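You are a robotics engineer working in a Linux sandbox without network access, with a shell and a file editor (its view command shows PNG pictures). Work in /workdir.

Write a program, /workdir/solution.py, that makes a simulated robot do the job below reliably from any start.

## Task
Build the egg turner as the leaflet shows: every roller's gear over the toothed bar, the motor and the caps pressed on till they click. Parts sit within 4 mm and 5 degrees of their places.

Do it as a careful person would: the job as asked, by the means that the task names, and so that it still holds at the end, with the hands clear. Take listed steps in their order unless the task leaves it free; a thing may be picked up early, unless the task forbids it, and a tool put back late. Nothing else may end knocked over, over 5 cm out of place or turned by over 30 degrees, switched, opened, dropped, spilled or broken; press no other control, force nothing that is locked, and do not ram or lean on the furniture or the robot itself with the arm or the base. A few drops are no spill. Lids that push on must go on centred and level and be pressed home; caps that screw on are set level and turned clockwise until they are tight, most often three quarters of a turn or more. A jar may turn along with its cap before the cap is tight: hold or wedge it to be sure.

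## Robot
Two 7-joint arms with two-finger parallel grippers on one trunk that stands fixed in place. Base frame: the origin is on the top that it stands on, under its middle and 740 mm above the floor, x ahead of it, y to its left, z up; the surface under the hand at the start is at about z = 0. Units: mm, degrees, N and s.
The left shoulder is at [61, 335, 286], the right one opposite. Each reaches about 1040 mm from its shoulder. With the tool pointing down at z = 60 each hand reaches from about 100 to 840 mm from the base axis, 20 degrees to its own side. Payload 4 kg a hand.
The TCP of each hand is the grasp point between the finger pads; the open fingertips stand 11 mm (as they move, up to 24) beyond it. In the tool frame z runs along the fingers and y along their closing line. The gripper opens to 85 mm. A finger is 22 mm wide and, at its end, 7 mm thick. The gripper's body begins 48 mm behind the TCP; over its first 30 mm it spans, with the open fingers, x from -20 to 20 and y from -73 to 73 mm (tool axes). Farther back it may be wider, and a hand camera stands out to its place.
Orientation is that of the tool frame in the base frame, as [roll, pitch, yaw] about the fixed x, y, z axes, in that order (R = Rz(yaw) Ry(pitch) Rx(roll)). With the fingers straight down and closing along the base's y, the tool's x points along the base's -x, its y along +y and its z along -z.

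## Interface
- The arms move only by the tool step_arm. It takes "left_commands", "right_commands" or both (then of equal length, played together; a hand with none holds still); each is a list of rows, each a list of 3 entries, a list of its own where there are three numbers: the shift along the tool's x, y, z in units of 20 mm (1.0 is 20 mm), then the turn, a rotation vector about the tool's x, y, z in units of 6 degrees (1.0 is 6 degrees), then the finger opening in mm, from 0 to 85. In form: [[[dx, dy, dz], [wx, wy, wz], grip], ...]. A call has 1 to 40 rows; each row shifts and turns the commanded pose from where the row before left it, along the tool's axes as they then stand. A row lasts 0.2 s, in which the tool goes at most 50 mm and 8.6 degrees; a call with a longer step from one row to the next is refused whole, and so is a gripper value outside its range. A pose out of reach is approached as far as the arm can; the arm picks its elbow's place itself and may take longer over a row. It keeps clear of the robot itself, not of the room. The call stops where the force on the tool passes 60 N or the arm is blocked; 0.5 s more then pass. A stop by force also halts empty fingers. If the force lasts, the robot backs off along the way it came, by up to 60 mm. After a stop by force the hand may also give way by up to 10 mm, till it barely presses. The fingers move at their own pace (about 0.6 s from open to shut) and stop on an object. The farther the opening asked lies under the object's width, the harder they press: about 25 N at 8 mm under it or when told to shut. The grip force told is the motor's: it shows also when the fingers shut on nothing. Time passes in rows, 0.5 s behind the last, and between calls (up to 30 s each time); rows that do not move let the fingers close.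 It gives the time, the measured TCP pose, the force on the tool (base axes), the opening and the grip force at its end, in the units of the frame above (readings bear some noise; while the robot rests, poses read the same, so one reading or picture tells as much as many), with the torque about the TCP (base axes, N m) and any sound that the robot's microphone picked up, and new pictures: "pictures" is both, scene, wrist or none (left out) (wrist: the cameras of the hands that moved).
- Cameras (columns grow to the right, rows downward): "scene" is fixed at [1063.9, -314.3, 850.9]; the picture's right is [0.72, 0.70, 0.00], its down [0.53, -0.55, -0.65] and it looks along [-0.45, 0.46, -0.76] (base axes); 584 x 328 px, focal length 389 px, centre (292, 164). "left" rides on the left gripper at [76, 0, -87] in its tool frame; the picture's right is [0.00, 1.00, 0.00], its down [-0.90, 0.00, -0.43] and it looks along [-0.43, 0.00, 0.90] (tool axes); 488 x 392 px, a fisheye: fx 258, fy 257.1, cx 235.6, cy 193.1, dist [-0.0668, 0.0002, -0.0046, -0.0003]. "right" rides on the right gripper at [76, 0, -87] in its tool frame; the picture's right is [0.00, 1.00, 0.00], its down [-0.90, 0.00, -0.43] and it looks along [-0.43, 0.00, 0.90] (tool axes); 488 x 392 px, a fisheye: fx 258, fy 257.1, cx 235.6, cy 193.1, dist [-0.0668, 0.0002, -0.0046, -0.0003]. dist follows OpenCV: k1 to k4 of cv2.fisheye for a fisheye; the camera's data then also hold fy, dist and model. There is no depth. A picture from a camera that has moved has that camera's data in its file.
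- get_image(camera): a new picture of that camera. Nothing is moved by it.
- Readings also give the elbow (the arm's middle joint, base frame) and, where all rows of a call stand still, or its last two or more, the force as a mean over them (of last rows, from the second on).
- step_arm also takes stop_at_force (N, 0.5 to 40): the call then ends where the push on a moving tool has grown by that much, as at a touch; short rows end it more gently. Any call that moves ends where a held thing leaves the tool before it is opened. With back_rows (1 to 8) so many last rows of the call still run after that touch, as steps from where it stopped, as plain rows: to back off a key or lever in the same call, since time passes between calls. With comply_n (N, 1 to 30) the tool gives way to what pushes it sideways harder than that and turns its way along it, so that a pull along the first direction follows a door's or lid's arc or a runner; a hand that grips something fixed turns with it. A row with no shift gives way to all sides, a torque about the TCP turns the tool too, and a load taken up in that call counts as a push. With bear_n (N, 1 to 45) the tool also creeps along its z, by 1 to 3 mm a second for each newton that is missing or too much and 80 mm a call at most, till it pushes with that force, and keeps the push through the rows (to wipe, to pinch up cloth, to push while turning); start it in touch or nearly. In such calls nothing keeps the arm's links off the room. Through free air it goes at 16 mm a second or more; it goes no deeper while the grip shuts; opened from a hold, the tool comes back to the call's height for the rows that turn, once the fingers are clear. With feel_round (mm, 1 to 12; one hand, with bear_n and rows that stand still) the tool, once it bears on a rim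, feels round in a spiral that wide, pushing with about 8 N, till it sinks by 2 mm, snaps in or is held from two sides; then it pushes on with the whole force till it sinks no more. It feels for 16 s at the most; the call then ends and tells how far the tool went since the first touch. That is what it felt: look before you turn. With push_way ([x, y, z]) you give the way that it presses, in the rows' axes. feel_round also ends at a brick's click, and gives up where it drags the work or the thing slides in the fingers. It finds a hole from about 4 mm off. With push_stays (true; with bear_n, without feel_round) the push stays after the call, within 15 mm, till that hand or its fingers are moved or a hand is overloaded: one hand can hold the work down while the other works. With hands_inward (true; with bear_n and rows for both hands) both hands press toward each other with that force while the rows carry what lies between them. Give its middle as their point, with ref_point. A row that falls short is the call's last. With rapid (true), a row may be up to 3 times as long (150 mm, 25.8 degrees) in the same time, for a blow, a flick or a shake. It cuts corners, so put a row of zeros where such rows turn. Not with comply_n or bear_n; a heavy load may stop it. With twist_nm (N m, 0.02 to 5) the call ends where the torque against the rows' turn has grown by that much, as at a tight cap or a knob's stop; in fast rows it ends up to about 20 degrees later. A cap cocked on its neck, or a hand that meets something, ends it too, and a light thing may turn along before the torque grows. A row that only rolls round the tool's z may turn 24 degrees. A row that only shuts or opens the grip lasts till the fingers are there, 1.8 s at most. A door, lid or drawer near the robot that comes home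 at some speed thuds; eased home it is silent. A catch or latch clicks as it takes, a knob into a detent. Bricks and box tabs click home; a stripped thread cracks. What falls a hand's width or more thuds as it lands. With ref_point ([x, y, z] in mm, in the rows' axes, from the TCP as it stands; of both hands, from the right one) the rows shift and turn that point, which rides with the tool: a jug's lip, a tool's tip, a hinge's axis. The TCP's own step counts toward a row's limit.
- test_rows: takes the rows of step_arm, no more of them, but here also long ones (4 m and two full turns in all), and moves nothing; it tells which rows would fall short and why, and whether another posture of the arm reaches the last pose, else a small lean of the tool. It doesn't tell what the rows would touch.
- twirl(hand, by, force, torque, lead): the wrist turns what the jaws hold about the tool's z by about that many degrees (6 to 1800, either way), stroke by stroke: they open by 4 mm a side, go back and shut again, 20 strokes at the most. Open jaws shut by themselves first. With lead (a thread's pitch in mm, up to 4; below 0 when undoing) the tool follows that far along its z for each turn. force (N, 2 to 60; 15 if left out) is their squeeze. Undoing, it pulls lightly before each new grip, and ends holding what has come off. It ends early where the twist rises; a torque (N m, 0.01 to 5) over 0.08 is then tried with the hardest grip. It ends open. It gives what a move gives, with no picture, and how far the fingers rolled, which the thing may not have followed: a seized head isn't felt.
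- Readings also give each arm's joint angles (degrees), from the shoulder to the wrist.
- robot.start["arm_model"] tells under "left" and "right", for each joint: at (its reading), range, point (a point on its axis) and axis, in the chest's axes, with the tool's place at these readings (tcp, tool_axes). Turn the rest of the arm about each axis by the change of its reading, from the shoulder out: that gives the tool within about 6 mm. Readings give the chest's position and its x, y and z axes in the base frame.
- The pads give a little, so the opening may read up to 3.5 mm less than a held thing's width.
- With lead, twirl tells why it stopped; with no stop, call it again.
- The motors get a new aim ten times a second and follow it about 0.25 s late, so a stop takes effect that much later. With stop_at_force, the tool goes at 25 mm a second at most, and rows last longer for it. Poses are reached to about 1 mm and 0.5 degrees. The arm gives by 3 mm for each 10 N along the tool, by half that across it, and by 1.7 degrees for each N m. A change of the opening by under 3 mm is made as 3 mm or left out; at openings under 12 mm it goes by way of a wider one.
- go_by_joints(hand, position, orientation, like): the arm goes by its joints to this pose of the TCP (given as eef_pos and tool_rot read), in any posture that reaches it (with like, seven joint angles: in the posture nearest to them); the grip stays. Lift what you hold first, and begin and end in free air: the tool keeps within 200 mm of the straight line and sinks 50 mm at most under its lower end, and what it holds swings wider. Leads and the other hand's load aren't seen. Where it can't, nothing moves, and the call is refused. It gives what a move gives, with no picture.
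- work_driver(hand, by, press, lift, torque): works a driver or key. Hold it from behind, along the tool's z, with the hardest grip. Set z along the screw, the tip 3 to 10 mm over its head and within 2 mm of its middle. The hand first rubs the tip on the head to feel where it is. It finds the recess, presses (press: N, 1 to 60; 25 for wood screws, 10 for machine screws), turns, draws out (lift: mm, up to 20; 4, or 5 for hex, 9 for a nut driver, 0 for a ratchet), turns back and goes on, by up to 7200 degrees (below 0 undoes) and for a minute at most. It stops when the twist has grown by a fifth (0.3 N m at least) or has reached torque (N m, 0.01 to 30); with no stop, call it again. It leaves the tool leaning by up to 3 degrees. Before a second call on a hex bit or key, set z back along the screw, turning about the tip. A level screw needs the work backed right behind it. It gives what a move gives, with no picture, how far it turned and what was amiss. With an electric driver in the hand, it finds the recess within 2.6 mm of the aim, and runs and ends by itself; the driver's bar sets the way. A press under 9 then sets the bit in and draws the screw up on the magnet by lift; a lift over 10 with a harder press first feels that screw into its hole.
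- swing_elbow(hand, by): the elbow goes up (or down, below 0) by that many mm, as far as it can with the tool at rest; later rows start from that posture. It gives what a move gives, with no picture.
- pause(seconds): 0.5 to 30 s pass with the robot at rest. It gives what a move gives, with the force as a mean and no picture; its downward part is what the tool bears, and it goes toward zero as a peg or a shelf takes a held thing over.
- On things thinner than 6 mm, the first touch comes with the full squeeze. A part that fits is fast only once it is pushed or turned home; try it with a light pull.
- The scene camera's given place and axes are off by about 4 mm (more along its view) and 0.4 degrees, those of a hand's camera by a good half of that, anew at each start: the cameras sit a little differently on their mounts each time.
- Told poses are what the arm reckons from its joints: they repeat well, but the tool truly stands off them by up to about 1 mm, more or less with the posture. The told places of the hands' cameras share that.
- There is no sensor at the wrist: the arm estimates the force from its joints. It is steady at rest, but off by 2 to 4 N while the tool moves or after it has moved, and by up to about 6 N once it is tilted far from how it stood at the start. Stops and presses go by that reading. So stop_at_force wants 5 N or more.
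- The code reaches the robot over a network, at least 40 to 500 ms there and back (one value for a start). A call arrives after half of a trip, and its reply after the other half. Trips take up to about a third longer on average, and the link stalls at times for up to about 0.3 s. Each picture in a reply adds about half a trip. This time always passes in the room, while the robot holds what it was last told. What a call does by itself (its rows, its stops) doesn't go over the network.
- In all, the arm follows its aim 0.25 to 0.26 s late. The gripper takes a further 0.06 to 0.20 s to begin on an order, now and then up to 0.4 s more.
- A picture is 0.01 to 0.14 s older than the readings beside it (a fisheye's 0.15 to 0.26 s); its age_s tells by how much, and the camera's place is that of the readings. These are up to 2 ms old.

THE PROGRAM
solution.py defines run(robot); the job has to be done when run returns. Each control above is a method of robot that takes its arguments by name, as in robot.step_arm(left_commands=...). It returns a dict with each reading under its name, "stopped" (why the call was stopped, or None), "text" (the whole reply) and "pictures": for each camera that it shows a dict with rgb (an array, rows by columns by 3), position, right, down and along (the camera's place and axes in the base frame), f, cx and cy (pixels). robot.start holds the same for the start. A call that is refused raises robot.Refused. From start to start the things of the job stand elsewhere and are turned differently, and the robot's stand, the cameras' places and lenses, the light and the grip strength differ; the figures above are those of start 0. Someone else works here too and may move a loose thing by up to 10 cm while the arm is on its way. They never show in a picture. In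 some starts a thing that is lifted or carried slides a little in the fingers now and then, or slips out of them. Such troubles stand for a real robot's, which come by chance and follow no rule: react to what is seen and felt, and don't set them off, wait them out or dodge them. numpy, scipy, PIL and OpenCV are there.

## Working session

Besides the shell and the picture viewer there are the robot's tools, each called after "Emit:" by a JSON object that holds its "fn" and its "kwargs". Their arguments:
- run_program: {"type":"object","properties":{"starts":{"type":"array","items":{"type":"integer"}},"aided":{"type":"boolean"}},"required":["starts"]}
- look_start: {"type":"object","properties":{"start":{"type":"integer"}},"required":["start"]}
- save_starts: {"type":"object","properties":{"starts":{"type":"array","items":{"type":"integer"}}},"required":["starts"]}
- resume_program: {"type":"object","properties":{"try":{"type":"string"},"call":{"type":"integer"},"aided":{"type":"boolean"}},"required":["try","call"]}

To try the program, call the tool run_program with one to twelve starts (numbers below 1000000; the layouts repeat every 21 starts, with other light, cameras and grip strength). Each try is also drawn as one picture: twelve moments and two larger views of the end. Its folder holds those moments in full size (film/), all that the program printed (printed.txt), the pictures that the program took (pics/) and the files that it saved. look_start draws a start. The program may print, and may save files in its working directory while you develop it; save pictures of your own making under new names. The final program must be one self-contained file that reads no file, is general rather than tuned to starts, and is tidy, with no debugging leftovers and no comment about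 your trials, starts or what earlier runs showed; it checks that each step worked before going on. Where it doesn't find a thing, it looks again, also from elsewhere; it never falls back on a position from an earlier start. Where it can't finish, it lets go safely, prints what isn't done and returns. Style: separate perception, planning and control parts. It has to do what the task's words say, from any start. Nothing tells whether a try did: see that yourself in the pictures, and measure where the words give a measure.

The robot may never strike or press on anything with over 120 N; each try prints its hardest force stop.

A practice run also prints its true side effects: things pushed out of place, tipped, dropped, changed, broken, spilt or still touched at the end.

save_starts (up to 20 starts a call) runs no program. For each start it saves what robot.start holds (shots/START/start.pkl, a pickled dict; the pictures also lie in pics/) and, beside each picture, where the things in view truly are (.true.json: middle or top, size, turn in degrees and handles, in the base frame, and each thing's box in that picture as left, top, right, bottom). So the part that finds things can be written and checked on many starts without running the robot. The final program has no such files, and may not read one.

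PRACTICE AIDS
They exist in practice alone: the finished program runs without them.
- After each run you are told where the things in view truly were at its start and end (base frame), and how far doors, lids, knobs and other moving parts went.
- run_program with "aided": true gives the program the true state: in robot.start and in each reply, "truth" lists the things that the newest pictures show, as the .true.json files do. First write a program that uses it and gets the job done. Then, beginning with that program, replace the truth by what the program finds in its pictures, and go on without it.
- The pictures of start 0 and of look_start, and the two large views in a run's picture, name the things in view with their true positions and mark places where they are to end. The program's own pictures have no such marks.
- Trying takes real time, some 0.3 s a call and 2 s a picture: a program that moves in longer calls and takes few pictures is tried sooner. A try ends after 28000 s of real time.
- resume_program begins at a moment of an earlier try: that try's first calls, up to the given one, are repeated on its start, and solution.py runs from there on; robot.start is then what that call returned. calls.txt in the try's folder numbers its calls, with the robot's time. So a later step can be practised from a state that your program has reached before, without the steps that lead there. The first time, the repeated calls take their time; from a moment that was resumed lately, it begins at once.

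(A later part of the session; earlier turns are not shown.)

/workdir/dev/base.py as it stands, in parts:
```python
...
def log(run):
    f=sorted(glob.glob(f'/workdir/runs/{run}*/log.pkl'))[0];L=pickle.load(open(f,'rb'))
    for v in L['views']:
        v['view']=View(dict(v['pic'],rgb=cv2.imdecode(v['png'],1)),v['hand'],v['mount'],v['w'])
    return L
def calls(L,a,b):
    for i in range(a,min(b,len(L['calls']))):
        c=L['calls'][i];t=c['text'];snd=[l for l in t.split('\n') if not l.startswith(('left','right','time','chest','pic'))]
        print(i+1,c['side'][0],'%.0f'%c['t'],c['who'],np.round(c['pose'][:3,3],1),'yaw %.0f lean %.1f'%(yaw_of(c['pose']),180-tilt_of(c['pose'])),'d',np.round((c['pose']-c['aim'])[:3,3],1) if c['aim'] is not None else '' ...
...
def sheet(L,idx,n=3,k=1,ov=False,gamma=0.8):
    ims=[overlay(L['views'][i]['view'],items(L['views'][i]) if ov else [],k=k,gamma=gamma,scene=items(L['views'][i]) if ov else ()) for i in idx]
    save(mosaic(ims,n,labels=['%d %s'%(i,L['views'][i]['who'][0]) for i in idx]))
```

```bash
cd /workdir; cat src/30_plan.py; cat dev/hook.py dev/base.py dev/ed.py mk.sh
```

```text
# ======================================================================================
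# Planning
# ======================================================================================

SHOULDERS = {"left": np.array([61.0, 335.0, 286.0]), "right": np.array([61.0, -335.0, 286.0])}
WRIST_TO_TCP, REACH, WRIST_TURN = 309.5, 714.0, 140.0
CLEAR_HEIGHT = 140.0            # of the TCP, at which a held part passes over everything
CAMERA_PLACE = np.array([76.0, 0.0, -87.0])

STEEPEST_LEAN = 51.0
SEAT_TOLERANCE = 3.0

# The leaflet's steps in their order: each part with its seats in the frame.
SEATS = {
    BAR: [flat(MOTOR_X - BAR_PIN_X, BAR_Y, FLOOR)],
    ROLLER: [flat(x, 0, 22.55, 90) for x in NOTCHES[::-1]],
    KEEPER: [flat(0, y, WALL_TOP + 4) for y in (82, -82)],
    CAP: [flat(x, y, WALL_TOP + 8 + 7.5) for x, y in PINS[::-1]],
    MOTOR: [flat(MOTOR_X, 0, FLOOR)],
    DRIVE_ARM: [flat(MOTOR_X, BAR_Y / 2, FLOOR + MOTOR_TOP + 4, 90)],
    DIVIDER: [flat(0, y, 49.5) for y in SLOTS[::-1]],
}


def open_seats(world, kind):
    """The seats that may be filled next. The drive arm's follows the pin of the bar."""
    taken = [thing.seat for thing in world.fitted if thing.kind is kind]
    seats = [seat for seat in SEATS[kind] if all(apart(seat, other) > 10 for other in taken)]
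    if kind is DRIVE_ARM and seats:
        bar = next(thing for thing in world.fitted if thing.kind is BAR)
        aside = apply(bar.pose, (BAR_PIN_X, 0, 0))[0] - MOTOR_X
        return [shift(x=aside / 2) @ seats[0] @ turn("z", -np.degrees(aside / BAR_Y))]
    return seats if kind is CAP else seats[:1]


@dataclasses.dataclass
class Grasp:
    hold: np.ndarray            # the hand's pose in the part's coordinates
    width: float                # of the part between the pads
    opening: float              # of the fingers as they come down over it
    cost: float = 0.0
    final: bool = True          # whether the part can be put into its seat from this grasp


@dataclasses.dataclass
class Move:
    """Take a thing with one hand and bring it to a seat, or else to a free place on the board."""
    side: str
    thing: Thing
    grasp: Grasp
    goal: np.ndarray            # in the frame's coordinates for a seat, else in the base frame
    seat: np.ndarray = None


def bearing(side, pose):
    x, y = (pose[:3, 3] - SHOULDERS[side])[:2]
    return float(np.degrees(np.arctan2(y, x)))


def wrist_of(pose):
    return apply(pose, (0, 0, -WRIST_TO_TCP))


def raised(pose, height=CLEAR_HEIGHT):
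    return shift(z=max(0.0, height - pose[2, 3])) @ pose


def stretch(side, pose):
    return float(np.linalg.norm(wrist_of(raised(pose)) - SHOULDERS[side]))


def reaches(side, pose, margin=0.0):
    """Whether an arm gets to a pose, with its wrist clear of the leaflet behind the board."""
    x, _, z = wrist_of(pose)
    return (stretch(side, pose) <= REACH + margin and x + margin > 330 + max(0.0, 330 - z)
            and abs(wrap(yaw_of(pose) - bearing(side, pose))) <= WRIST_TURN + margin
            and 180 - tilt_of(pose) <= STEEPEST_LEAN + margin)


def pulled_in(side, pose):
    """The pose moved toward the shoulder till the arm reaches it."""
    while stretch(side, pose) > REACH:
        way = (SHOULDERS[side] - wrist_of(pose))[:2]
        pose = shift(*(5 * way / np.linalg.norm(way))) @ pose
    return pose


def camera_pose(place, yaw, lean=0.0):
    """The hand's pose that puts its camera at a place."""
    pose = hand_pose((0, 0, 0), yaw, lean)
    return shift(*(np.asarray(place, float) - apply(pose, CAMERA_PLACE))) @ pose


def look_pose(side, target, yaw, height, slant=15.0, aside=0.0):
    """A pose from which the camera, that high over the target and that far to its left, looks back at it."""
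    def candidate(turned, lean):
        place = target[:2] + height * np.tan(np.radians(slant)) * heading(turned) + aside * heading(turned + 90)
        return camera_pose(np.r_[place, target[2] + height], turned, lean)

    outward = bearing(side, shift(*target))
    pose = candidate(outward + np.clip(wrap(yaw - outward), -WRIST_TURN + 15, WRIST_TURN - 15), 0)
    if stretch(side, pose) < REACH + 30:
        return pulled_in(side, pose)
    for lean in (0, 10, 20):
        pose = candidate(outward, lean)
        if reaches(side, pose):
            break
    return pulled_in(side, pose)


def route(side, start, goal):
    """Poses from start to goal that turn the wrist the way it can go, and keep it within reach."""
    yaws = [bearing(side, p) + wrap(yaw_of(p) - bearing(side, p)) for p in (start, goal)]
    tilts = [six_of(inverse(hand_pose(p[:3, 3], yaw)) @ p) for p, yaw in zip((start, goal), yaws)]
    turning = abs(yaws[1] - yaws[0]) + np.linalg.norm(tilts[1] - tilts[0])
    count = int(np.ceil(max(turning / 7.5, np.linalg.norm(goal[:3, 3] - start[:3, 3]) / 36, 1)))
    poses = []
    for share in np.arange(1, count + 1) / count:
        def mix(a, b):
            return a + (b - a) * share
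        pose = hand_pose((0, 0, mix(start[2, 3], goal[2, 3])), mix(*yaws)) @ nudge(mix(*tilts))
        poses.append(shift(*(mix(wrist_of(start), wrist_of(goal)) - wrist_of(pose))[:2]) @ pose)
    return poses


def hold_at(point, flip, lean, depth, width, roll=0.0):
    """The hand's pose that has a point depth behind the fingertips, in the middle between the pads."""
    return (turn("z", flip) @ shift(*point) @ turn("x", 180 + roll) @ turn("y", lean)
            @ shift(z=depth - fingertip(width)))


def lying(thing):
    return 45 < tilt_of(thing.pose) < 135


def grasps(thing):
    """The ways to take a thing. The camera's side of the hand is toward the near end of a strip."""
    kind, found = thing.kind, []

    def add(width, opening, flips, places, leans, depth, final=True, rolls=(0,), base=np.eye(4), cost=0.0):
        for flip, (rank, (x, z)), lean, roll in itertools.product(flips, enumerate(places), leans, rolls):
            hold = base @ hold_at((x, 0, z), flip, lean, depth - 11 * np.sin(np.radians(abs(lean))), width, roll)
            total = cost + rank + (abs(lean) + abs(roll)) / 8
            found.extend([Grasp(hold, width, opening, total, final), Grasp(hold, width, width + 5, total + 4, final)])

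    both, leans = (0, 180), (0, 10, -10, 20, -20)
    if kind is BAR:
        add(11, 26, [180], [(-126.5, 20)], leans, 8)
        add(11, 26, [0], [(126.5, 20)], leans, 8, final=False)
    elif kind is ROLLER:
        add(22, 32, both, [(-7, 0), (20, 0), (-25, 0)], (0,), 5.5, rolls=(0, 10, -10))
        add(22, 32, both, [(-7, 0), (20, 0), (-25, 0)], leans[1:], 6.5, rolls=(0, 10, -10))
    elif kind is KEEPER:
        add(16, 28, both, [(36, 0)], leans[:3], 3)
        add(16, 24, both, [(0, 0), (50, 0)], leans, 3, final=False)
    elif kind is DRIVE_ARM:
        add(18, 28, both, [(-22, 0)], leans[:3], 3)
        add(18, 26, both, [(0, 0), (22, 0)], leans, 3, final=False)
    elif kind is DIVIDER:
        add(4, 20, both, [(30, 8), (55, 8)], leans, 7)
    elif kind is MOTOR:
        level = inverse(thing.pose) @ flat(*apply(thing.pose, (0, 0, 22)), yaw_of(thing.pose)) @ shift(z=-22)
        add(50, 62, both, [(0, 22), (0, 26)], leans, 7)
        for base in (np.eye(4), level):
            add(50, 62, both, [(0, 22), (0, 26)], leans + (30, -30), 7, final=False, base=base)
            add(40, 52, (90, 270), [(0, 22), (0, 26)], leans + (30, -30), 7, final=False, base=base)
    elif lying(thing):
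        add(16.5, 28, both, [(0, 0), (3, 0), (-3, 0), (5.5, 0), (-5.5, 0)], leans + (25, -25, 45, -45), 6.6,
            final=False, rolls=(0, 15, -15), base=turn("y", -90))
        add(15, 25, (90, 270), [(0, 0), (4, 0), (-4, 0), (0, 4), (0, 8.3)], leans + (30, 45), 6.6, final=False,
            base=turn("y", -90), cost=3)
    else:
        upright = tilt_of(thing.pose) < 90
        add(17, 28, range(0, 360, 15), [(0, 0), (4, 0), (-4, 0), (0, 3)], (0, 10, 20) + (() if upright else (-25,)),
            5, final=upright, base=np.eye(4) if upright else turn("y", 180))
    return sorted(found, key=lambda grasp: grasp.cost)


def clearance(points, obstacles):
    """How far the nearest of the points stays from the obstacles, up to 20 mm."""
    least = 20.0
    for shape, pose in obstacles:
        local = apply(inverse(pose), points)
        local = local[((local > shape.low - least) & (local < shape.high + least)).all(1)]
        if len(local):
            least = min(least, shape.distance(local).min())
    return least


def hand_room(hand, grasp, obstacles):
    """The room that the fingers have round a part, both open and shut on it."""
    points = np.vstack([gripper_shape(int(opening)).skin for opening in (grasp.width, grasp.opening)])
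    points = apply(hand, points)
    return clearance(points[points[:, 2] < 90], obstacles)


def seat_variants(kind, seat):
    turns = range(0, 360, 15) if kind is CAP else (0, 180) if kind.reversible else (0,)
    return [seat @ turn("z", angle) for angle in turns]


def carried(kind, hold):
    """The hold as it counts for setting down: a roller may turn about its own axle."""
    if kind is not ROLLER:
        return hold
    return turn("x", -np.degrees(np.arctan2(hold[2, 1] * np.sign(hold[1, 1]), abs(hold[1, 1])))) @ hold


def seat_under(world, thing, seats):
    """The seat that a loose part already lies in, if there is one."""
    for seat in seats:
        variants = seat_variants(thing.kind, seat)
        if min(offset(thing.kind, thing.pose, world.frame @ variant) for variant in variants) < SEAT_TOLERANCE - 0.7:
            return seat
    return None


def gripped(kind, grasp, before):
    """A part's pose in the hand once the pads have squared it, from its pose there before they shut."""
    planned = inverse(grasp.hold)
    slid = shift(before[0, 3] - planned[0, 3], 0, before[2, 3] - planned[2, 3]) @ planned
    return inverse(carried(kind, inverse(slid)))


def seat_cost(world, side, kind, variant, hold):
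    """What speaks against filling a seat this way round; None where the hand can't."""
    in_frame = variant @ carried(kind, hold)
    hand = world.frame @ in_frame
    if not reaches(side, hand) or (kind is DRIVE_ARM and in_frame[1, 3] < BAR_Y / 2):
        return None
    if kind is CAP:
        return abs(wrap(yaw_of(in_frame) + 90)) / 30
    return abs(wrap(yaw_of(hand) - bearing(side, hand))) / 100


def plan_seating(world, thing, seats, sides, least_room=0.0):
    """The best move that takes a thing straight to one of the seats, with its cost; or None."""
    obstacles, options = world.obstacles(thing), []
    for grasp, (side, side_cost) in itertools.product(grasps(thing), sides.items()):
        hand = thing.pose @ grasp.hold
        if grasp.final and reaches(side, hand):
            cost = grasp.cost + side_cost + abs(wrap(yaw_of(hand) - bearing(side, hand))) / 100
            options.append((cost, side, grasp))
    best = None
    for cost, side, grasp in sorted(options, key=lambda option: option[0]):
        if best and cost >= best[0]:
            break
        ends = [(extra + 2 * rank, seat, variant) for rank, seat in enumerate(seats)
                for variant in seat_variants(thing.kind, seat)
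                for extra in [seat_cost(world, side, thing.kind, variant, grasp.hold)] if extra is not None]
        room = hand_room(thing.pose @ grasp.hold, grasp, obstacles) if ends else -np.inf
        if room > least_room:
            extra, seat, variant = min(ends, key=lambda end: end[0])
            cost += extra + max(0.0, 2 - room) * 2
            if not best or cost < best[0]:
                best = cost, Move(side, thing, grasp, variant, seat)
    return best


def free_places(world, without):
    """Places on the board with room around them, the roomiest and most central first."""
    scene, places = world.scene(without), []
    for x, y in itertools.product(range(-120, 121, 30), range(-400, 401, 20)):
        place = apply(world.board, (x, y, 0))
        ring = np.array([np.r_[place[:2] + r * heading(a), world.level + 5]
                         for r in (0, 20, 40) for a in range(0, 360, 45)])
        room = clearance(ring, scene)
        if room > 2:
            places.append((np.hypot(x + 20, (y + 30) / 3) / 20 - room, place))
    return [place for _, place in sorted(places, key=lambda item: item[0])]


def set_down_pose(world, thing, grasp, attitude, place):
    """The part's pose when it, or else a fingertip, has just come down to the board."""
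    corners = np.vstack([thing.kind.shape.corners, apply(grasp.hold, gripper_shape(int(grasp.width)).corners)])
    heights = apply(attitude, corners)[:, 2]
    own = heights[:len(thing.kind.shape.corners)].min()
    lowest = min(own, heights.min() - 0.5)
    return shift(place[0], place[1], world.level - lowest) @ attitude if own - lowest < 3.5 else None


def has_room(side, thing, grasp, goal, obstacles):
    """Whether a hand can set a thing down at a goal without touching anything else."""
    hand = goal @ carried(thing.kind, grasp.hold)
    return (reaches(side, hand) and hand_room(shift(z=3) @ hand, grasp, obstacles) > 2
            and clearance(apply(shift(z=5) @ goal, thing.kind.shape.skin), obstacles) > 4)


def plan_setting_down(world, thing, sides, attitudes, least_room, useful=lambda pose: True):
    """A move that sets a thing down on a free place in one of the attitudes, if useful likes it there."""
    obstacles, verdicts, takes = world.obstacles(thing), {}, []
    for grasp, (side, side_cost) in itertools.product(grasps(thing), sides.items()):
        hand = thing.pose @ grasp.hold
        if (reaches(side, hand) and 180 - tilt_of(attitudes[0] @ grasp.hold) <= STEEPEST_LEAN
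                and set_down_pose(world, thing, grasp, attitudes[0], (0, 0)) is not None):
            takes.append((grasp.cost + side_cost, side, grasp))
    takes.sort(key=lambda take: take[0])
    roomy = (take for take in takes if hand_room(thing.pose @ take[2].hold, take[2], obstacles) > least_room)
    takes = list(itertools.islice(roomy, 12))
    places = free_places(world, thing)[:40] if takes else []
    for (_, side, grasp), (i, place), (j, attitude) in itertools.product(takes, enumerate(places), enumerate(attitudes)):
        goal = set_down_pose(world, thing, grasp, attitude, place)
        if has_room(side, thing, grasp, goal, obstacles):
            if (i, j) not in verdicts:
                verdicts[i, j] = useful(goal)
            if verdicts[i, j]:
                return Move(side, thing, grasp, goal)
    return None


def plan_tipping(world, thing, sides, least_room):
    """A move that tips a cap by most of a quarter turn toward standing; its weight does the rest."""
    attitude = turn("y", 17 if lying(thing) else 107)
    yaws = sorted(range(-180, 180, 30), key=lambda yaw: abs(wrap(yaw - yaw_of(thing.pose @ turn("y", -90)))))
    return plan_setting_down(world, thing, sides, [turn("z", yaw) @ attitude for yaw in yaws], least_room)


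def plan_putting_aside(world, move, hold):
    """Where to set down a part that is held badly; at the worst, where it was taken."""
    thing, obstacles = move.thing, world.obstacles()
    grasp = dataclasses.replace(move.grasp, hold=inverse(hold))
    for place, yaw in itertools.product(free_places(world, None)[:40], range(0, 360, 30)):
        goal = set_down_pose(world, thing, grasp, turn("z", yaw_of(thing.pose) + yaw), place)
        if goal is not None and has_room(move.side, thing, grasp, goal, obstacles):
            return goal
    return thing.pose


def plan_move(world, thing, seats, sides):
    """The next move for a thing: to a seat, or else one that brings it nearer to that; or None."""
    def direct(least_room):
        if thing.kind is CAP and tilt_of(thing.pose) > 45:
            return plan_tipping(world, thing, sides, least_room)
        seating = plan_seating(world, thing, seats, sides, least_room)
        return seating and seating[1]

    def useful(goal):
        was, thing.pose = thing.pose, goal
        onward = direct(0.3)
        thing.pose = was
        return onward is not None

    lie = turn("y", 90 * round(tilt_of(thing.pose) / 90)) if thing.kind is CAP else np.eye(4)
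    start = yaw_of(thing.pose @ inverse(lie))
    attitudes = [turn("z", yaw) @ lie for yaw in sorted(range(-180, 180, 30), key=lambda y: abs(wrap(y - start)))]
    for least_room in (0.3, -2.5):
        move = direct(least_room) or plan_setting_down(world, thing, sides, attitudes, least_room, useful)
        if move:
            return move
    return None




# ---- dev logging ----
import pickle as _pk, traceback as _tb, time as _tm, sys as _sys, io as _io
_LOG=dict(views=[],calls=[],truth=[],events=[])
_view=Arm.view;_read=Arm._read;_run=run;_J=[None]
def _state():
    j=_J[0]
    if j is None: return None
    w=j.world
    return dict(frame=w.frame,board=w.board,loose=[(t.kind.name,t.pose) for t in w.loose],fitted=[(t.kind.name,t.pose) for t in w.fitted],held=j.held and j.held.kind.name,hold=j.hold)
def _v(s):
    v=_view(s);p=s.reply['pictures'][s.side];f=_sys._getframe(2);who=[]
    while f and len(who)<3:
        if not f.f_code.co_name.startswith('<'): who.append(f.f_code.co_name)
        f=f.f_back
    _LOG['views'].append(dict(side=s.side,hand=s.pose,mount=s.mount,w=s.opening,pic={k:x for k,x in p.items() if k!='rgb'},png=cv2.imencode('.png',np.asarray(p['rgb']))[1],who=who,state=_state(),call=len(_LOG['calls']),truth=s.reply.get('truth')))
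    return v
def _r(s,r):
    _read(s,r)
    if r is not s.robot.start: _LOG['calls'].append(dict(side=s.side,t=r['time'],pose=s.pose,aim=getattr(s,'_goal',None),w=s.opening,f=s.force,q=s.joints,stopped=r['stopped'],text=r['text'],who=_sys._getframe(3).f_code.co_name+'<'+_sys._getframe(4).f_code.co_name))
_mv=Arm.move
def _m(s,*way,**k):
    s._goal=way[-1] if way else s.pose
    return _mv(s,*way,**k)
Arm.move=_m;Arm.view=_v;Arm._read=_r
_init=Job.__init__
def _i(s,robot): _init(s,robot);_J[0]=s
Job.__init__=_i
def _wrap(name):
    f=getattr(Job,name)
    def g(s,*a,**k):
        m=a[0] if a else None
        d='%s %s cost %.1f %s'%(m.side,m.thing.kind.name,m.grasp.cost,np.round(m.thing.pose[:3,3])) if isinstance(m,Move) else ''
        print('[c%d v%d t%.0f] %s %s'%(len(_LOG['calls']),len(_LOG['views']),_LOG['calls'][-1]['t'] if _LOG['calls'] else 0,name,d))
        return f(s,*a,**k)
    setattr(Job,name,g)
for _n in ('pick','set_down','survey','recover'):
    if hasattr(Job,_n): _wrap(_n)
def run(robot):
    np.set_printoptions(precision=1,suppress=True,linewidth=170);t=_tm.process_time()
    try: _run(robot)
    except Exception: _tb.print_exc(file=_sys.stdout)
    _LOG['end']=_state();_pk.dump(_LOG,open('log.pkl','wb'));print('cpu %.0f'%(_tm.process_time()-t));print(' '*2000)
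import sys,glob,pickle,time,types
sys.path.insert(0,'/workdir/dev')
from geo import mosaic,save
for f in sorted(glob.glob('/workdir/src/*.py')): exec(compile(open(f).read(),f,'exec'))
np.set_printoptions(precision=2,suppress=True,linewidth=170)
M0=pose_of(np.array([[0,1,0],[-0.9028,0,-0.4301],[-0.4301,0,0.9028]]).T,[75.7,0,-87.25]);M0[:3,:3]=Rotation.from_matrix(M0[:3,:3]).as_matrix()
STARTS=(0,1,2,3,4,5,8,10,13,14,18,19)
def data(st,run='009'):
    D=pickle.load(open(f'/workdir/runs/{run}_start{st}/shots.pkl','rb'))
    try: M=pickle.load(open('/workdir/dev/mounts.pkl','rb'))
    except Exception: M={}
    for s in D['shots']: s['view']=View(s['pic'],s['pose'],M.get((st,s['side']),M0),s['w'])
    return D
def P(T): return np.r_[T[:3,3],Rotation.from_matrix(T[:3,:3]).as_euler('xyz',degrees=True)]
def overlay(view,items,k=2,around=None,half=(60,45),scene=(),gamma=1.0):
    im=cv2.resize((255*(view.rgb/255)**gamma).astype(np.uint8),None,fx=k,fy=k,interpolation=cv2.INTER_CUBIC)
    for shape,pose in items:
        _,px,n=outline(view,shape,pose,scene)
        for p in px:
            q=(p+.5)*k-.5;cv2.circle(im,(int(q[0]*16),int(q[1]*16)),10,(255,0,255),-1,cv2.LINE_AA,4)
    if around is not None:
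        u=view.project(np.array(around,float));x=int(np.clip(u[0]-half[0],0,488-2*half[0]));y=int(np.clip(u[1]-half[1],0,392-2*half[1]))
        im=im[y*k:(y+2*half[1])*k,x*k:(x+2*half[0])*k]
    return im
KN={k.name:k for k,_ in KIT}
def log(run):
    f=sorted(glob.glob(f'/workdir/runs/{run}*/log.pkl'))[0];L=pickle.load(open(f,'rb'))
    for v in L['views']:
        v['view']=View(dict(v['pic'],rgb=cv2.imdecode(v['png'],1)),v['hand'],v['mount'],v['w'])
    return L
def calls(L,a,b):
    for i in range(a,min(b,len(L['calls']))):
        c=L['calls'][i];t=c['text'];snd=[l for l in t.split('\n') if not l.startswith(('left','right','time','chest','pic'))]
        print(i+1,c['side'][0],'%.0f'%c['t'],c['who'],np.round(c['pose'][:3,3],1),'yaw %.0f lean %.1f'%(yaw_of(c['pose']),180-tilt_of(c['pose'])),'d',np.round((c['pose']-c['aim'])[:3,3],1) if c['aim'] is not None else '','w',c['w'],'F',c['f'],' '.join(snd)[:200])
def world_of(s):
    w=World();w.frame,w.board=s['frame'],s['board'];w.loose=[Thing(KN[n],p) for n,p in s['loose']];w.fitted=[Thing(KN[n],p) for n,p in s['fitted']];return w
def items(v):
    s=v['state'];out=[(KN[n].shape,p) for n,p in s['loose']]
    if s['frame'] is not None: out+=[(KN[n].shape,s['frame']@p) for n,p in s['fitted']]+[(FRAME.shape,s['frame'])]
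    if s['held']: out.append((KN[s['held']].shape,v['hand']@s['hold']))
    return out
def sheet(L,idx,n=3,k=1,ov=False,gamma=0.8):
    ims=[overlay(L['views'][i]['view'],items(L['views'][i]) if ov else [],k=k,gamma=gamma,scene=items(L['views'][i]) if ov else ()) for i in idx]
    save(mosaic(ims,n,labels=['%d %s'%(i,L['views'][i]['who'][0]) for i in idx]))
import glob
def sub(a,b):
    hits=[f for f in sorted(glob.glob('/workdir/src/*.py'))+['/workdir/dev/hook.py'] if a in open(f).read()]
    assert len(hits)==1 and open(hits[0]).read().count(a)==1,(hits,a)
    s=open(hits[0]).read();open(hits[0],'w').write(s.replace(a,b))
def between(a,b,new):
    hits=[f for f in sorted(glob.glob('/workdir/src/*.py')) if a in open(f).read()]
    assert len(hits)==1,(hits,a)
    s=open(hits[0]).read();i=s.index(a);j=s.index(b,i+1) if b else len(s)
    open(hits[0],'w').write(s[:i]+new+s[j:])
#!/bin/bash
cd /workdir
if [ "$1" = final ]; then cat src/*.py > solution.py; else cat src/*.py dev/hook.py $2 > solution.py; fi
python -m pyflakes solution.py 2>/dev/null | head; python -c "import ast;ast.parse(open('/workdir/solution.py').read())"
```

```bash
cd /workdir; for s in 0 1 2 3 4 5 10 13; do echo "== $s"; grep -nE "Trouble|SLID|touch|pushed|recover|survey|Error|cpu" runs/012_start$s/printed.txt | cut -c1-160; done
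```

```text
== 0
52:  held 1.0 1.0 26 SLID [ 0.1 -0.   4.5 -1.7 -0.  -0. ]
96:cpu 53
== 1
73:Trouble: a toothed bar doesn't sit in its place.
74:[c221 v93 t560] recover 
90:cpu 47
== 2
91:cpu 50
== 3
46:Trouble: a cap isn't where it was.
47:[c146 v69 t403] recover 
58:Trouble: a cap isn't where it was.
59:[c181 v82 t485] recover 
60:[c183 v82 t490] survey 
94:cpu 81
== 4
4:Trouble: the toothed bar didn't go down into its place.
5:[c26 v16 t120] recover 
7:  held 0.8 0.64 112 SLID [-5.8 -0.7 -1.7  0.   2.7 -0.2]
13:Trouble: a toothed bar doesn't sit in its place.
14:[c38 v22 t142] recover 
18:Trouble: the toothed bar didn't go down into its place.
19:[c50 v26 t164] recover 
91:Trouble: a toothed bar doesn't sit in its place.
92:[c252 v104 t602] recover 
108:cpu 46
== 5
5:Trouble: the toothed bar didn't go down into its place.
6:[c26 v17 t126] recover 
12:  held 0.96 0.8 90 SLID [ 5.1 -0.1 -4.7  0.  -0.2  0. ]
43:Trouble: the left arm didn't arrive: stopped in row 4 (left hand): the held thing left the tool; the commanded pose is now the measured one.
44:[c130 v60 t374] recover 
84:Trouble: the drive arm didn't go down into its place.
85:[c255 v104 t662] recover 
100:cpu 53
== 10
56:Trouble: a cap isn't where it was.
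57:[c179 v81 t477] recover 
67:[c219 v92 t574] survey 
82:Trouble: a toothed bar doesn't sit in its place.
83:[c270 v111 t721] recover 
99:cpu 81
== 13
89:cpu 51
```

```bash
cd /workdir; cut -c1-150 runs/012_start0/printed.txt | grep -v "^ *$"
```

```text
[c17 v14 t101] pick left toothed bar cost 0.0 [581. 380.  19.]
  held 0.97 0.91 106  [ 0.1  0.2 -0.   0.   0.1 -0.1]
  down toothed bar [0.2 0.  0.7] [0.2 1.8 3. ] False
  gap 1.0 0.9
  check toothed bar 0.97 1.0 38 [ 0.9  0.2 -0.  -0.   0.  -0.1] 1.0
[c31 v20 t137] pick left roller cost 0.0 [ 555. -136.   27.]
  held 0.95 1.0 99  [ 0.5 -0.1 -0.1  0.  -0.1  0. ]
  down roller [ 0.7  0.  -0.2] [-1.1  1.3  1.8] False
  gap -0.2 0.95
  check roller 1.0 1.0 120 [-1.2 -0.1 -0.  -0.   0.  -0. ] 1.2
[c45 v26 t169] pick left roller cost 0.0 [ 503. -135.   27.]
  held 0.9 1.0 99  [ 0.2 -0.1 -0.2  0.  -0.  -0.1]
  down roller [ 0.1  0.1 -0.3] [0.  1.4 2.6] False
  gap -0.5 0.97
  check roller 1.0 1.0 120 [-0.4 -0.4 -0.   0.   0.  -0.1] 0.7
[c59 v32 t198] pick left roller cost 1.0 [ 451. -135.   26.]
  held 0.74 0.8 90  [ 0.9 -0.2 -0.1  0.  -0.   0.1]
  down roller [ 0.2  0.8 -0. ] [-0.2  0.4  2.1] True
  gap 0.3 1.0
  check roller 0.99 1.0 120 [-1.  -0.4 -0.   0.   0.  -0.3] 1.3
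[c74 v38 t233] pick right roller cost 0.0 [ 606. -135.   28.]
  held 0.9 1.0 98  [ 0.2 -0.2 -0.4 -0.   0.1  0. ]
  down roller [0.4 0.3 1.3] [0.7 0.9 1.4] False
  gap 1.5 0.94
  check roller 0.98 1.0 121 [-0.4  0.2 -0.  -0.  -0.   0. ] 0.5
[c88 v44 t262] pick right roller cost 0.0 [ 658. -135.   27.]
  held 0.89 1.0 98  [ 0.4 -0.1 -0.2 -0.  -0.  -0.1]
  down roller [-0.1 -0.2  0.4] [-0.6  0.2  3. ] False
  gap 0.4 0.97
  check roller 1.0 1.0 120 [-0.1 -0.2 -0.   0.  -0.   0. ] 0.3
[c102 v50 t293] pick right roller cost 0.0 [ 710. -135.   27.]
  held 0.88 1.0 99  [ 0.3 -0.2 -0.3  0.   0.   0.1]
  down roller [0.8 0.4 0.3] [0.2 0.6 2.7] False
  gap 0.4 0.75
  check roller 1.0 1.0 120 [-1.  -0.2 -0.   0.  -0.  -0.2] 1.1
[c117 v56 t326] pick left keeper strip cost 0.0 [580. 430.  24.]
  held 1.0 1.0 153  [-0.8  0.2  0.  -0.   0.  -0.3]
  down keeper strip [ 0.7 -0.6  0. ] [0.8 0.2 1.6] False
  gap 0.5 0.99
  check keeper strip 1.0 1.0 260 [-0.6  0.3  0.   0.  -0.   0.2] 1.1
[c131 v62 t355] pick left keeper strip cost 0.0 [580. 482.  24.]
  held 1.0 1.0 152  [-0.2  0.1 -0.  -0.  -0.  -0.1]
  down keeper strip [ 0.2 -0.6  0.2] [0.4 0.2 3.5] False
  gap 0.8 0.98
  check keeper strip 0.96 1.0 280 [-0.8 -0.8  0.1 -0.  -0.  -0.3] 1.7
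[c145 v68 t384] pick left cap cost 0.0 [609. -22.  17.]
  held 1.0 1.0 26  [-0.   0.1  0.1 -0.   0.  -0. ]
  down cap [ 0.1 -0.5  1.1] [-0.5  0.9  1.6] True
  pressed 1 [-0.  -0.2 -0.2] [-1.9  1.8  3.8]
  check cap 0.92 1.0 38 [ 0.3  0.2  0.  -0.  -0.  -0. ] 0.3
[c160 v73 t414] pick left cap cost 1.2 [662. -22.  16.]
  held 1.0 1.0 26 SLID [ 0.1 -0.   4.5 -1.7 -0.  -0. ]
  held 1.0 1.0 26  [ 0.   0.   0.1 -0.  -0.  -0. ]
  down cap [0.3 0.  2.4] [-1.2  0.8  5. ] False
  pressed 1 [ 0.8 -0.2  1. ] [-0.9  0.4  5.8]
  check cap 1.0 1.0 39 [ 0.1  0.1  0.   0.  -0.  -0. ] 0.1
[c176 v79 t448] pick left cap cost 1.2 [757.  59.   9.]
[c181 v80 t457] set_down 
[c188 v82 t477] pick right cap cost 3.1 [ 549. -120.   18.]
[c193 v83 t486] set_down 
[c199 v85 t504] pick right cap cost 0.0 [ 550. -123.   16.]
  held 0.88 0.8 25  [-0.2 -0.1  0.2 -0.  -0.  -0. ]
  down cap [0.2 0.  0.5] [-1.8  0.7  1.2] False
  pressed 1 [ 0.1  0.1 -0.7] [-2.8 -0.4  5.4]
  check cap 1.0 1.0 37 [ 0.1  0.1  0.  -0.   0.  -0. ] 0.1
[c215 v90 t539] pick left cap cost 1.2 [758. 156.   9.]
[c220 v91 t548] set_down 
[c226 v93 t563] pick left cap cost 3.1 [580. 400.  18.]
[c231 v94 t572] set_down 
[c237 v96 t591] pick left cap cost 0.0 [578. 403.  17.]
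  held 1.0 1.0 26  [ 0. -0.  0. -0. -0. -0.]
  down cap [-0.3 -0.1  1.6] [-0.1  0.7  3.3] False
  pressed 1 [-0.1 -0.4  0.2] [-1.   0.5  7. ]
  check cap 0.87 1.0 38 [-0.2  0.1  0.1 -0.  -0.   0. ] 0.2
[c252 v101 t622] pick left motor cost 0.0 [683.  75.   9.]
  held 0.77 0.83 118  [-0.   0.  -0.1 -0.1 -0.1 -0. ]
  down motor [ 0.1 -0.4  1.9] [-1.7  0.3  3.9] False
  pressed 1 [ 0.3 -0.8  0.3] [ 0.1 -1.   4.6]
  check motor 0.94 1.0 112 [ 0.2 -0.  -0.  -0.   0.   0.5] 0.3
  check toothed bar 0.81 0.81 37 [ 0.7 -0.1 -0.  -0.   0.   0.1] 0.8
[c269 v107 t663] pick left drive arm cost 0.0 [690. 300.  22.]
  held 0.98 1.0 106  [-0.8  0.1 -0.2 -0.  -0.1  0. ]
  down drive arm [ 0.2 -0.2  0.7] [0.6 1.3 2.7] False
  gap 0.9 1.0
  check drive arm 0.86 1.0 148 [-0.  -0.6  0.1 -0.  -0.   0.1] 0.7
[c283 v113 t688] pick left lane divider cost 0.0 [580. 532.  24.]
  held 0.97 1.0 106  [ 0.1  0.1 -0.  -0.   0.1 -0.1]
  down lane divider [ 0.5 -0.1  1.2] [-0.6  1.2  4.6] False
  gap 1.5 1.0
  check lane divider 1.0 1.0 279 [-0.1  0.2  0.   0.  -0.  -0. ] 0.3
[c297 v119 t718] pick left lane divider cost 0.0 [581. 578.  24.]
  held 1.0 1.0 106  [-0.   0.1 -0.1 -0.   0.1 -0.1]
  down lane divider [0.4 0.4 0.8] [0.  0.5 3.4] False
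  gap 1.2 1.0
  check lane divider 0.98 1.0 279 [ 0.8 -0.6  0.  -0.  -0.   0.1] 1.1
cpu 53
```

```bash
cd /workdir; echo == 4; sed -n 1,26p runs/012_start4/printed.txt | cut -c1-150; sed -n 84,92p runs/012_start4/printed.txt| cut -c1-150; echo == 5; sed -n 1,14p runs/012_start5/printed.txt| cut -c1-150;  sed -n 38,50p runs/012_start5/printed.txt| cut -c1-150; sed -n 76,92p runs/012_start5/printed.txt| cut -c1-150; echo; grep -h "pressed" runs/012_*/printed.txt | awk '{print $2}' | sort | uniq -c; grep -h -A1 "down motor" runs/012_*/printed.txt;  grep -h "check toothed" runs/012_*/printed.txt
```

```text
== 4
[c17 v14 t102] pick left toothed bar cost 0.0 [581. 381.  20.]
  held 0.88 0.73 106  [-0.1  0.2 -0.2 -0.   0.1 -0.1]
  down toothed bar [-0.3 -0.2 14.4] [0.  1.  3.2] True
Trouble: the toothed bar didn't go down into its place.
[c26 v16 t120] recover 
  held 0.79 0.23 107  [ 0.  -0.9 -0.1  0.   0.1 -0.1]
  held 0.8 0.64 112 SLID [-5.8 -0.7 -1.7  0.   2.7 -0.2]
  held 0.81 0.55 113  [ 0.   0.  -0.1 -0.   0.  -0. ]
  down toothed bar [-0.2 -0.4  1.8] [ 0.3 -0.5  2.4] True
  gap 2.0 0.81
  check toothed bar 0.61 0.48 38 [ 1.  -0.2  0.  -0.  -0.  -0.1] 1.1
  check toothed bar 0.94 0.92 139 [ 6.7  0.1  0.  -0.  -0.   0.1] 6.7
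Trouble: a toothed bar doesn't sit in its place.
[c38 v22 t142] recover 
[c42 v24 t149] pick left toothed bar cost 0.0 [461. 183.  13.]
  held 0.93 0.86 106  [-0.   0.3 -0.1 -0.   0.1 -0. ]
  down toothed bar [ 0.4 -0.3  7.2] [-0.6  0.7  1.3] True
Trouble: the toothed bar didn't go down into its place.
[c50 v26 t164] recover 
  held 0.94 0.86 106  [-0.1  0.2 -0.1 -0.   0.1 -0. ]
  down toothed bar [ 0.2 -0.1  2.4] [ 0.2 -0.6  2.5] True
  gap 2.9 0.82
  check toothed bar 0.81 0.78 37 [ 0.2  0.1 -0.   0.   0.  -0.1] 0.4
[c61 v31 t190] pick left roller cost 0.0 [ 555. -136.   24.]
  held 0.92 0.72 98  [ 0.3 -0.1 -0.3  0.  -0.1 -0. ]
  down roller [ 0.7 -0.1  1.9] [-2.4  1.8  2.3] True
[c235 v99 t562] pick left motor cost 0.0 [722. 212.   9.]
  held 0.71 0.72 117  [ 0.2  0.  -0.2 -0.  -0.2  0. ]
  down motor [ 0.3 -0.2  2. ] [-0.2  0.3  0.5] True
  pressed 1 [ 0.5  0.3 -0.3] [-1.8 -0.1  5.4]
  check motor 0.84 0.96 113 [-0.2  0.4 -0.1  0.   0.   0.3] 0.5
  check toothed bar 0.54 0.52 37 [-0.3  0.1 -0.   0.   0.   0.1] 0.5
  check toothed bar 0.6 0.7 88 [ 0.4 -0.1 -0.  -0.   0.   0.1] 0.5
Trouble: a toothed bar doesn't sit in its place.
[c252 v104 t602] recover 
== 5
[c17 v14 t106] pick left toothed bar cost 0.0 [581. 331.  21.]
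  held 0.96 0.91 104  [ 0.  -0.3 -0.  -0.   0.   0.1]
  down toothed bar [ 0.6 -0.3  1.3] [-2.2 -0.6  0.6] True
  gap 3.8 0.9
Trouble: the toothed bar didn't go down into its place.
[c26 v17 t126] recover 
  held 0.95 0.86 104  [-0.1 -0.1 -0.1 -0.   0.   0. ]
  down toothed bar [ 0.7 -0.2  1.2] [-0.7 -1.2  5. ] False
  gap 3.3 0.93
  check toothed bar 0.95 1.0 38 [ 1.3  0.1 -0.1 -0.   0.  -0.1] 1.3
[c37 v22 t156] pick left roller cost 1.0 [ 503. -180.   32.]
  held 0.96 0.8 90 SLID [ 5.1 -0.1 -4.7  0.  -0.2  0. ]
  held 0.94 0.8 90  [ 0.  -0.  -0.1 -0.  -0.   0. ]
  down roller [ 0.4  0.  -0.6] [-2.8 -0.3  1.7] False
  held 0.94 1.0 99  [ 0.3 -0.2 -0.3  0.  -0.   0.2]
  down roller [0.3 0.5 0.2] [ 1.4 -0.7  3.8] False
  gap 0.4 0.94
  check roller 0.99 1.0 115 [-0.7 -0.3 -0.   0.   0.  -0.1] 0.9
[c124 v59 t363] pick left keeper strip cost 0.0 [580. 380.  24.]
Trouble: the left arm didn't arrive: stopped in row 4 (left hand): the held thing left the tool; the commanded pose is now the measured one.
[c130 v60 t374] recover 
[c138 v64 t389] pick left keeper strip cost 0.0 [591. 386.  24.]
  held 1.0 1.0 144  [ 0.4  0.1 -0.  -0.   0.1 -0. ]
  down keeper strip [ 0.3 -0.5  0.2] [-2.3 -1.3  1.6] False
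  gap 0.3 1.0
  check keeper strip 0.99 0.95 257 [-0.7  0.1  0.   0.  -0.  -0. ] 0.7
[c152 v70 t421] pick left keeper strip cost 0.0 [580. 432.  25.]
  held 0.63 0.74 116  [ 0.1  0.  -0.1  0.  -0.1  0.1]
  down motor [ 0.1 -0.   1.6] [-1.3 -1.3  2.1] False
  pressed 1 [ 0.7 -0.3  0.1] [-0.1 -2.2  2.3]
  check motor 0.84 0.88 113 [ 0.7  0.3  0.  -0.  -0.   0.3] 0.8
  check toothed bar 0.82 0.81 38 [ 0.6 -0.1 -0.  -0.   0.   0. ] 0.6
[c247 v102 t645] pick left drive arm cost 0.0 [690. 251.  23.]
  held 0.98 1.0 106  [ 0.1  0.1 -0.1 -0.   0.2 -0. ]
  down drive arm [-0.1 -0.2  5.9] [-1.5 -0.9  1.9] True
Trouble: the drive arm didn't go down into its place.
[c255 v104 t662] recover 
  held 0.98 1.0 106  [ 0.2  0.1 -0.1 -0.   0.1 -0. ]
  down drive arm [ 0.6 -0.2  1.9] [-2.2 -2.3  0.1] True
  gap 2.3 1.0
  check drive arm 0.74 1.0 148 [-0.9 -0.7  0.1 -0.  -0.   0. ] 1.1
[c266 v109 t684] pick left lane divider cost 0.0 [580. 482.  25.]
  held 0.98 1.0 104  [-0.   0.  -0.1 -0.   0.1  0.1]
  down lane divider [0.4 0.  1.1] [-0.1  0.2 -0.2] True

     40 1
  down motor [ 0.1 -0.4  1.9] [-1.7  0.3  3.9] False
  pressed 1 [ 0.3 -0.8  0.3] [ 0.1 -1.   4.6]
--
  down motor [0.1 0.3 1.8] [ 2.4  0.8 -0.3] True
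  pressed 1 [0.5 0.2 0.6] [ 2.2 -0.5  4.1]
--
  down motor [ 0.2 -0.1  1.1] [ 0.  -2.4  3.1] False
  pressed 1 [ 0.6  0.1 -1.8] [ 0.2 -0.6  3.6]
--
  down motor [ 0.7 -0.3  1.3] [-0.5  1.2  1.9] False
  pressed 1 [ 0.8  0.2 -0.3] [-1.5  1.3  3.9]
--
  down motor [0.1 0.1 1.6] [-0.9  1.1  2.6] True
  pressed 1 [ 0.5 -0.4 -1.2] [-0.9  1.1  5. ]
--
  down motor [0.1 0.4 1. ] [0.8 1.  2.5] True
  pressed 1 [ 0.6 -0.1 -2.1] [0.9 1.5 7.8]
--
  down motor [ 0.3 -0.2  2. ] [-0.2  0.3  0.5] True
  pressed 1 [ 0.5  0.3 -0.3] [-1.8 -0.1  5.4]
--
  down motor [ 0.1 -0.   1.6] [-1.3 -1.3  2.1] False
  pressed 1 [ 0.7 -0.3  0.1] [-0.1 -2.2  2.3]
  check toothed bar 0.97 1.0 38 [ 0.9  0.2 -0.  -0.   0.  -0.1] 1.0
  check toothed bar 0.81 0.81 37 [ 0.7 -0.1 -0.  -0.   0.   0.1] 0.8
  check toothed bar 0.95 0.96 38 [ 0.8  0.  -0.   0.   0.  -0.1] 0.9
  check toothed bar 0.63 0.56 38 [ 1.1 -0.1 -0.   0.   0.   0. ] 1.1
  check toothed bar 0.62 0.69 89 [ 0.7 -0.1 -0.  -0.   0.  -0. ] 0.8
  check toothed bar 0.76 0.74 37 [-0.2  0.2 -0.  -0.   0.  -0. ] 0.4
  check toothed bar 0.61 0.56 36 [-1.5  0.1 -0.   0.   0.   0.1] 1.5
  check toothed bar 0.58 0.69 88 [-1.   0.1 -0.   0.   0.  -0. ] 1.0
  check toothed bar 0.94 0.96 36 [ 1.7  0.  -0.   0.  -0.   0.1] 1.7
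  check toothed bar 0.76 0.7 38 [ 1.  -0.1 -0.   0.   0.   0.1] 1.0
  check toothed bar 0.95 1.0 37 [ 0.9  0.2 -0.   0.   0.   0. ] 1.0
  check toothed bar 0.86 0.85 37 [ 0.2  0.2 -0.  -0.   0.   0.1] 0.6
  check toothed bar 0.92 0.96 38 [ 1.4  0.2 -0.1 -0.   0.  -0.1] 1.5
  check toothed bar 0.66 0.74 38 [ 1.  -0.  -0.1 -0.   0.   0.1] 1.1
  check toothed bar 0.61 0.48 38 [ 1.  -0.2  0.  -0.  -0.  -0.1] 1.1
  check toothed bar 0.94 0.92 139 [ 6.7  0.1  0.  -0.  -0.   0.1] 6.7
  check toothed bar 0.81 0.78 37 [ 0.2  0.1 -0.   0.   0.  -0.1] 0.4
  check toothed bar 0.54 0.52 37 [-0.3  0.1 -0.   0.   0.   0.1] 0.5
  check toothed bar 0.6 0.7 88 [ 0.4 -0.1 -0.  -0.   0.   0.1] 0.5
  check toothed bar 0.95 1.0 38 [ 1.3  0.1 -0.1 -0.   0.  -0.1] 1.3
  check toothed bar 0.82 0.81 38 [ 0.6 -0.1 -0.  -0.   0.   0. ] 0.6
```

```bash
cd /workdir/dev; cat > t.py <<'E'
from base import *
L=log('012_start4');calls(L,17,64)
sheet(L,[14,15,16,17,18,19,20,21,22,23,24,25],n=4,k=1,ov=True)
E
python t.py
```

```text
18 l 105 go<travel [454.7 381.   95.1] yaw -0 lean 0.2 d [ 0.3 -0.2 -0.1] w 26.3 F [-0.3  0.   0.8] 
19 l 106 pick<g [454.9 380.9  92.7] yaw -0 lean 0.2 d [0.2 0.2 0.4] w 26.3 F [-0.1  0.2  1.4] 
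20 l 109 feel<pick [454.8 380.6  57.7] yaw -0 lean 0.2 d [ 0.1 -0.1  0.8] w 26.3 F [-1.6  1.   1.9] 
21 l 110 pick<g [454.9 380.7  57.8] yaw -0 lean 0.2 d [0.1 0.1 0.1] w 10.9 F [-1.4  1.   2. ] 
22 l 111 go<pick [455.2 380.8  78.7] yaw -0 lean 0.2 d [0.3 0.1 0.9] w 10.9 F [-1.4 -0.2 -0.8] 
23 l 116 go<travel [463.8 301.7 115.8] yaw -90 lean 0.2 d [-0.3 -0.5  1. ] w 10.9 F [-0.6  0.1  0.6] 
24 l 118 go<lower [464.7 301.9  65.8] yaw -91 lean 0.8 d [ 2.9 -0.3  5.3] w 10.9 F [ 2.3  0.6 10.2] 
25 l 119 go<lower [463.5 301.4  65. ] yaw -91 lean 0.7 d [ 1.7 -0.8  4.5] w 11.2 F [ 2.6 -0.8 19.1] 
26 l 120 feel<lower [461.5 302.   64.9] yaw -90 lean 0.6 d [-0.3 -0.2 14.9] w 11.2 F [0.  1.  3.2] stopped in row 3 (left hand): the force on the tool changed by as much as was asked; the commanded pose now lies on the row's line, as far along as the tool got
27 l 122 recover<g [461.4 301.8  79.6] yaw -91 lean 0.7 d [-0.1 -0.2 -0.3] w 11.2 F [ 1.4 -0.6 -2.2] 
28 l 123 recover<g [460.6 301.5 140.5] yaw -91 lean 1.1 d [-0.8 -0.3  0.5] w 11.2 F [ 0.2 -0.6 -0.3] 
29 l 124 go<travel [464.5 301.7 114.8] yaw -91 lean 0.7 d [-0.3 -0.5 -0.7] w 11.2 F [-1.3 -0.3  0. ] 
30 l 126 go<look [463.6 302.3 116. ] yaw -90 lean 0.4 d [0.2 0.3 0.4] w 11.2 F [-0.9 -0.1 -0.5] 
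31 l 128 go<look [463.6 306.  123.4] yaw -90 lean 2.7 d [0.4 0.2 0.1] w 11.2 F [-0.3 -1.1  0.5] 
32 l 130 go<lower [460.4 306.4  69.1] yaw -90 lean 2.4 d [ 0.4 -0.2  0.5] w 11.2 F [0.8 0.  1.5] 
33 l 132 feel<lower [459.8 306.2  60.4] yaw -90 lean 2.6 d [-0.2 -0.4  2.3] w 11.2 F [ 0.3 -0.5  2.4] stopped in row 6 (left hand): the force on the tool changed by as much as was asked; the commanded pose now lies on the row's line, as far along as the tool got
34 l 133 go<look [459.9 306.2  60.4] yaw -90 lean 2.6 d [0.1 0.  0. ] w 11.2 F [-0.2 -0.4  2.3] 
35 l 134 let_go<insert [459.8 306.2  60.3] yaw -90 lean 2.6 d [-0.1  0.  -0.1] w 19.9 F [-0.7 -0.5  1.4] 
36 l 136 let_go<insert [459.7 305.9  85.3] yaw -90 lean 2.6 d [-0.1 -0.3  0. ] w 19.9 F [-1.2  0.3 -0.3] 
37 l 139 go<travel [521.4 179.3 125.8] yaw -90 lean 0.1 d [0.  0.4 0.1] w 85.1 F [-0.5 -0.7  1.6] 
38 l 142 go<travel [446.2 235.1 115.8] yaw -90 lean 0.2 d [-0.2  0.   0.1] w 85.1 F [-0.2  0.2  1.1] 
39 l 144 recover<g [446.7 234.9 130.8] yaw -90 lean 0.2 d [ 0.5 -0.2  0. ] w 85.1 F [-0.3  1.5 -1.3] 
40 l 144 recover<g [447.4 234.7 139.9] yaw -90 lean 0.3 d [ 0.7 -0.2 -0.1] w 85.1 F [-1.4  0.4 -1.3] 
41 l 146 go<travel [515.8 174.6 155.6] yaw -90 lean 0.2 d [-0.1 -0.  -0.2] w 85.1 F [-0.2  0.3  0.4] 
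42 l 149 go<travel [406.1 201.8 135.9] yaw -90 lean 0.2 d [ 0.2 -0.1  0.1] w 85.1 F [-0.9  0.2  0.1] 
43 l 152 go<travel [461.  308.6  89.1] yaw -90 lean 0.2 d [-0.2 -0.6  0.2] w 26.0 F [-0.2  0.8 -0.3] 
44 l 153 pick<g [460.5 309.7  87.3] yaw -90 lean 0.2 d [ 0.2  0.3 -0.2] w 26.0 F [-1.   0.4  0.4] 
45 l 156 feel<pick [460.5 309.1  52.1] yaw -90 lean 0.2 d [ 0.2 -0.3  0. ] w 25.5 F [ 0.1 -1.4  0.8] 
46 l 157 pick<g [460.6 309.2  52.1] yaw -90 lean 0.1 d [0.1 0.1 0. ] w 10.9 F [ 0.2 -1.5  0.7] 
47 l 158 go<pick [460.8 308.6  72.6] yaw -90 lean 0.1 d [ 0.2 -0.6  0.5] w 10.9 F [-0.2  0.1 -1.8] 
48 l 160 go<travel [463.9 302.3 114.8] yaw -90 lean 0.1 d [0.3 0.4 0.2] w 10.9 F [-0.4 -0.4  1.4] 
49 l 162 go<lower [460.8 302.1  60.2] yaw -90 lean 0.2 d [0.2 0.  0.4] w 10.9 F [0.2 0.3 0.7] 
50 l 164 feel<lower [461.  301.8  57. ] yaw -90 lean 0.2 d [ 0.4 -0.3  7.7] w 10.9 F [-0.6  0.7  1.3] stopped in row 3 (left hand): the force on the tool changed by as much as was asked; the commanded pose now lies on the row's line, as far along as the tool got
51 l 165 recover<g [460.7 302.   72.3] yaw -90 lean 0.2 d [-0.3  0.2  0.3] w 10.9 F [-0.2  1.6 -0.6] 
52 l 166 recover<g [460.8 302.2 140.8] yaw -90 lean 0.2 d [0.1 0.2 0.8] w 10.9 F [-0.6 -0.9 -1.2] 
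53 l 168 go<travel [463.1 302.2 114.6] yaw -90 lean 0.1 d [-0.5  0.1 -0.2] w 10.9 F [-0.6 -0.8  0.6] 
54 l 170 go<lower [460.5 302.7  60. ] yaw -90 lean 0.5 d [ 0.  -0.1  0. ] w 10.9 F [-0.3 -0.5 -0.5] 
55 l 172 feel<lower [460.7 302.7  52.4] yaw -90 lean 0.1 d [ 0.2 -0.1  2.9] w 10.9 F [ 0.2 -0.6  2.5] stopped in row 6 (left hand): the force on the tool changed by as much as was asked; the commanded pose now lies on the row's line, as far along as the tool got
56 l 173 go<look [460.8 302.7  52.4] yaw -90 lean 0.1 d [0.1 0.  0. ] w 10.9 F [ 0.  -0.4  2.1] 
57 l 174 let_go<insert [460.8 302.7  52.3] yaw -90 lean 0.1 d [ 0.   0.  -0.1] w 18.8 F [ 0.2 -0.3  1.8] 
58 l 176 let_go<insert [461.2 302.7  77.1] yaw -90 lean 0.1 d [ 0.4  0.  -0.2] w 18.8 F [-0.9  0.5 -0.7] 
59 l 179 go<travel [520.3 178.4 125.8] yaw -90 lean 0.0 d [-0.5 -0.5 -0.2] w 85.1 F [-0.8 -0.1  1.8] 
60 l 185 go<travel [ 502.  -120.   167.5] yaw 81 lean 0.1 d [ 1.  -0.2  0.5] w 85.1 F [ 0.4  1.  -0.1] 
61 l 190 go<travel [ 503.1 -160.8  146.9] yaw -43 lean 0.1 d [ 1.2  1.1 -0.1] w 85.1 F [-1.1  1.8 -0.2] 
62 l 196 go<travel [ 555.9 -142.8   68.2] yaw 90 lean 0.1 d [ 0.8 -0.3 -0.5] w 31.6 F [ 0.5  0.4 -1. ] 
63 l 197 pick<g [ 555.2 -142.1   66.5] yaw 90 lean 0.1 d [ 0.4 -0.1  0.1] w 31.6 F [ 0.1  0.2 -0.5] 
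64 l 199 feel<pick [ 555.5 -142.4   43.8] yaw 90 lean 0.1 d [ 0.7 -0.4 -0.6] w 31.6 F [ 0.1 -0.8  0.3] 
```

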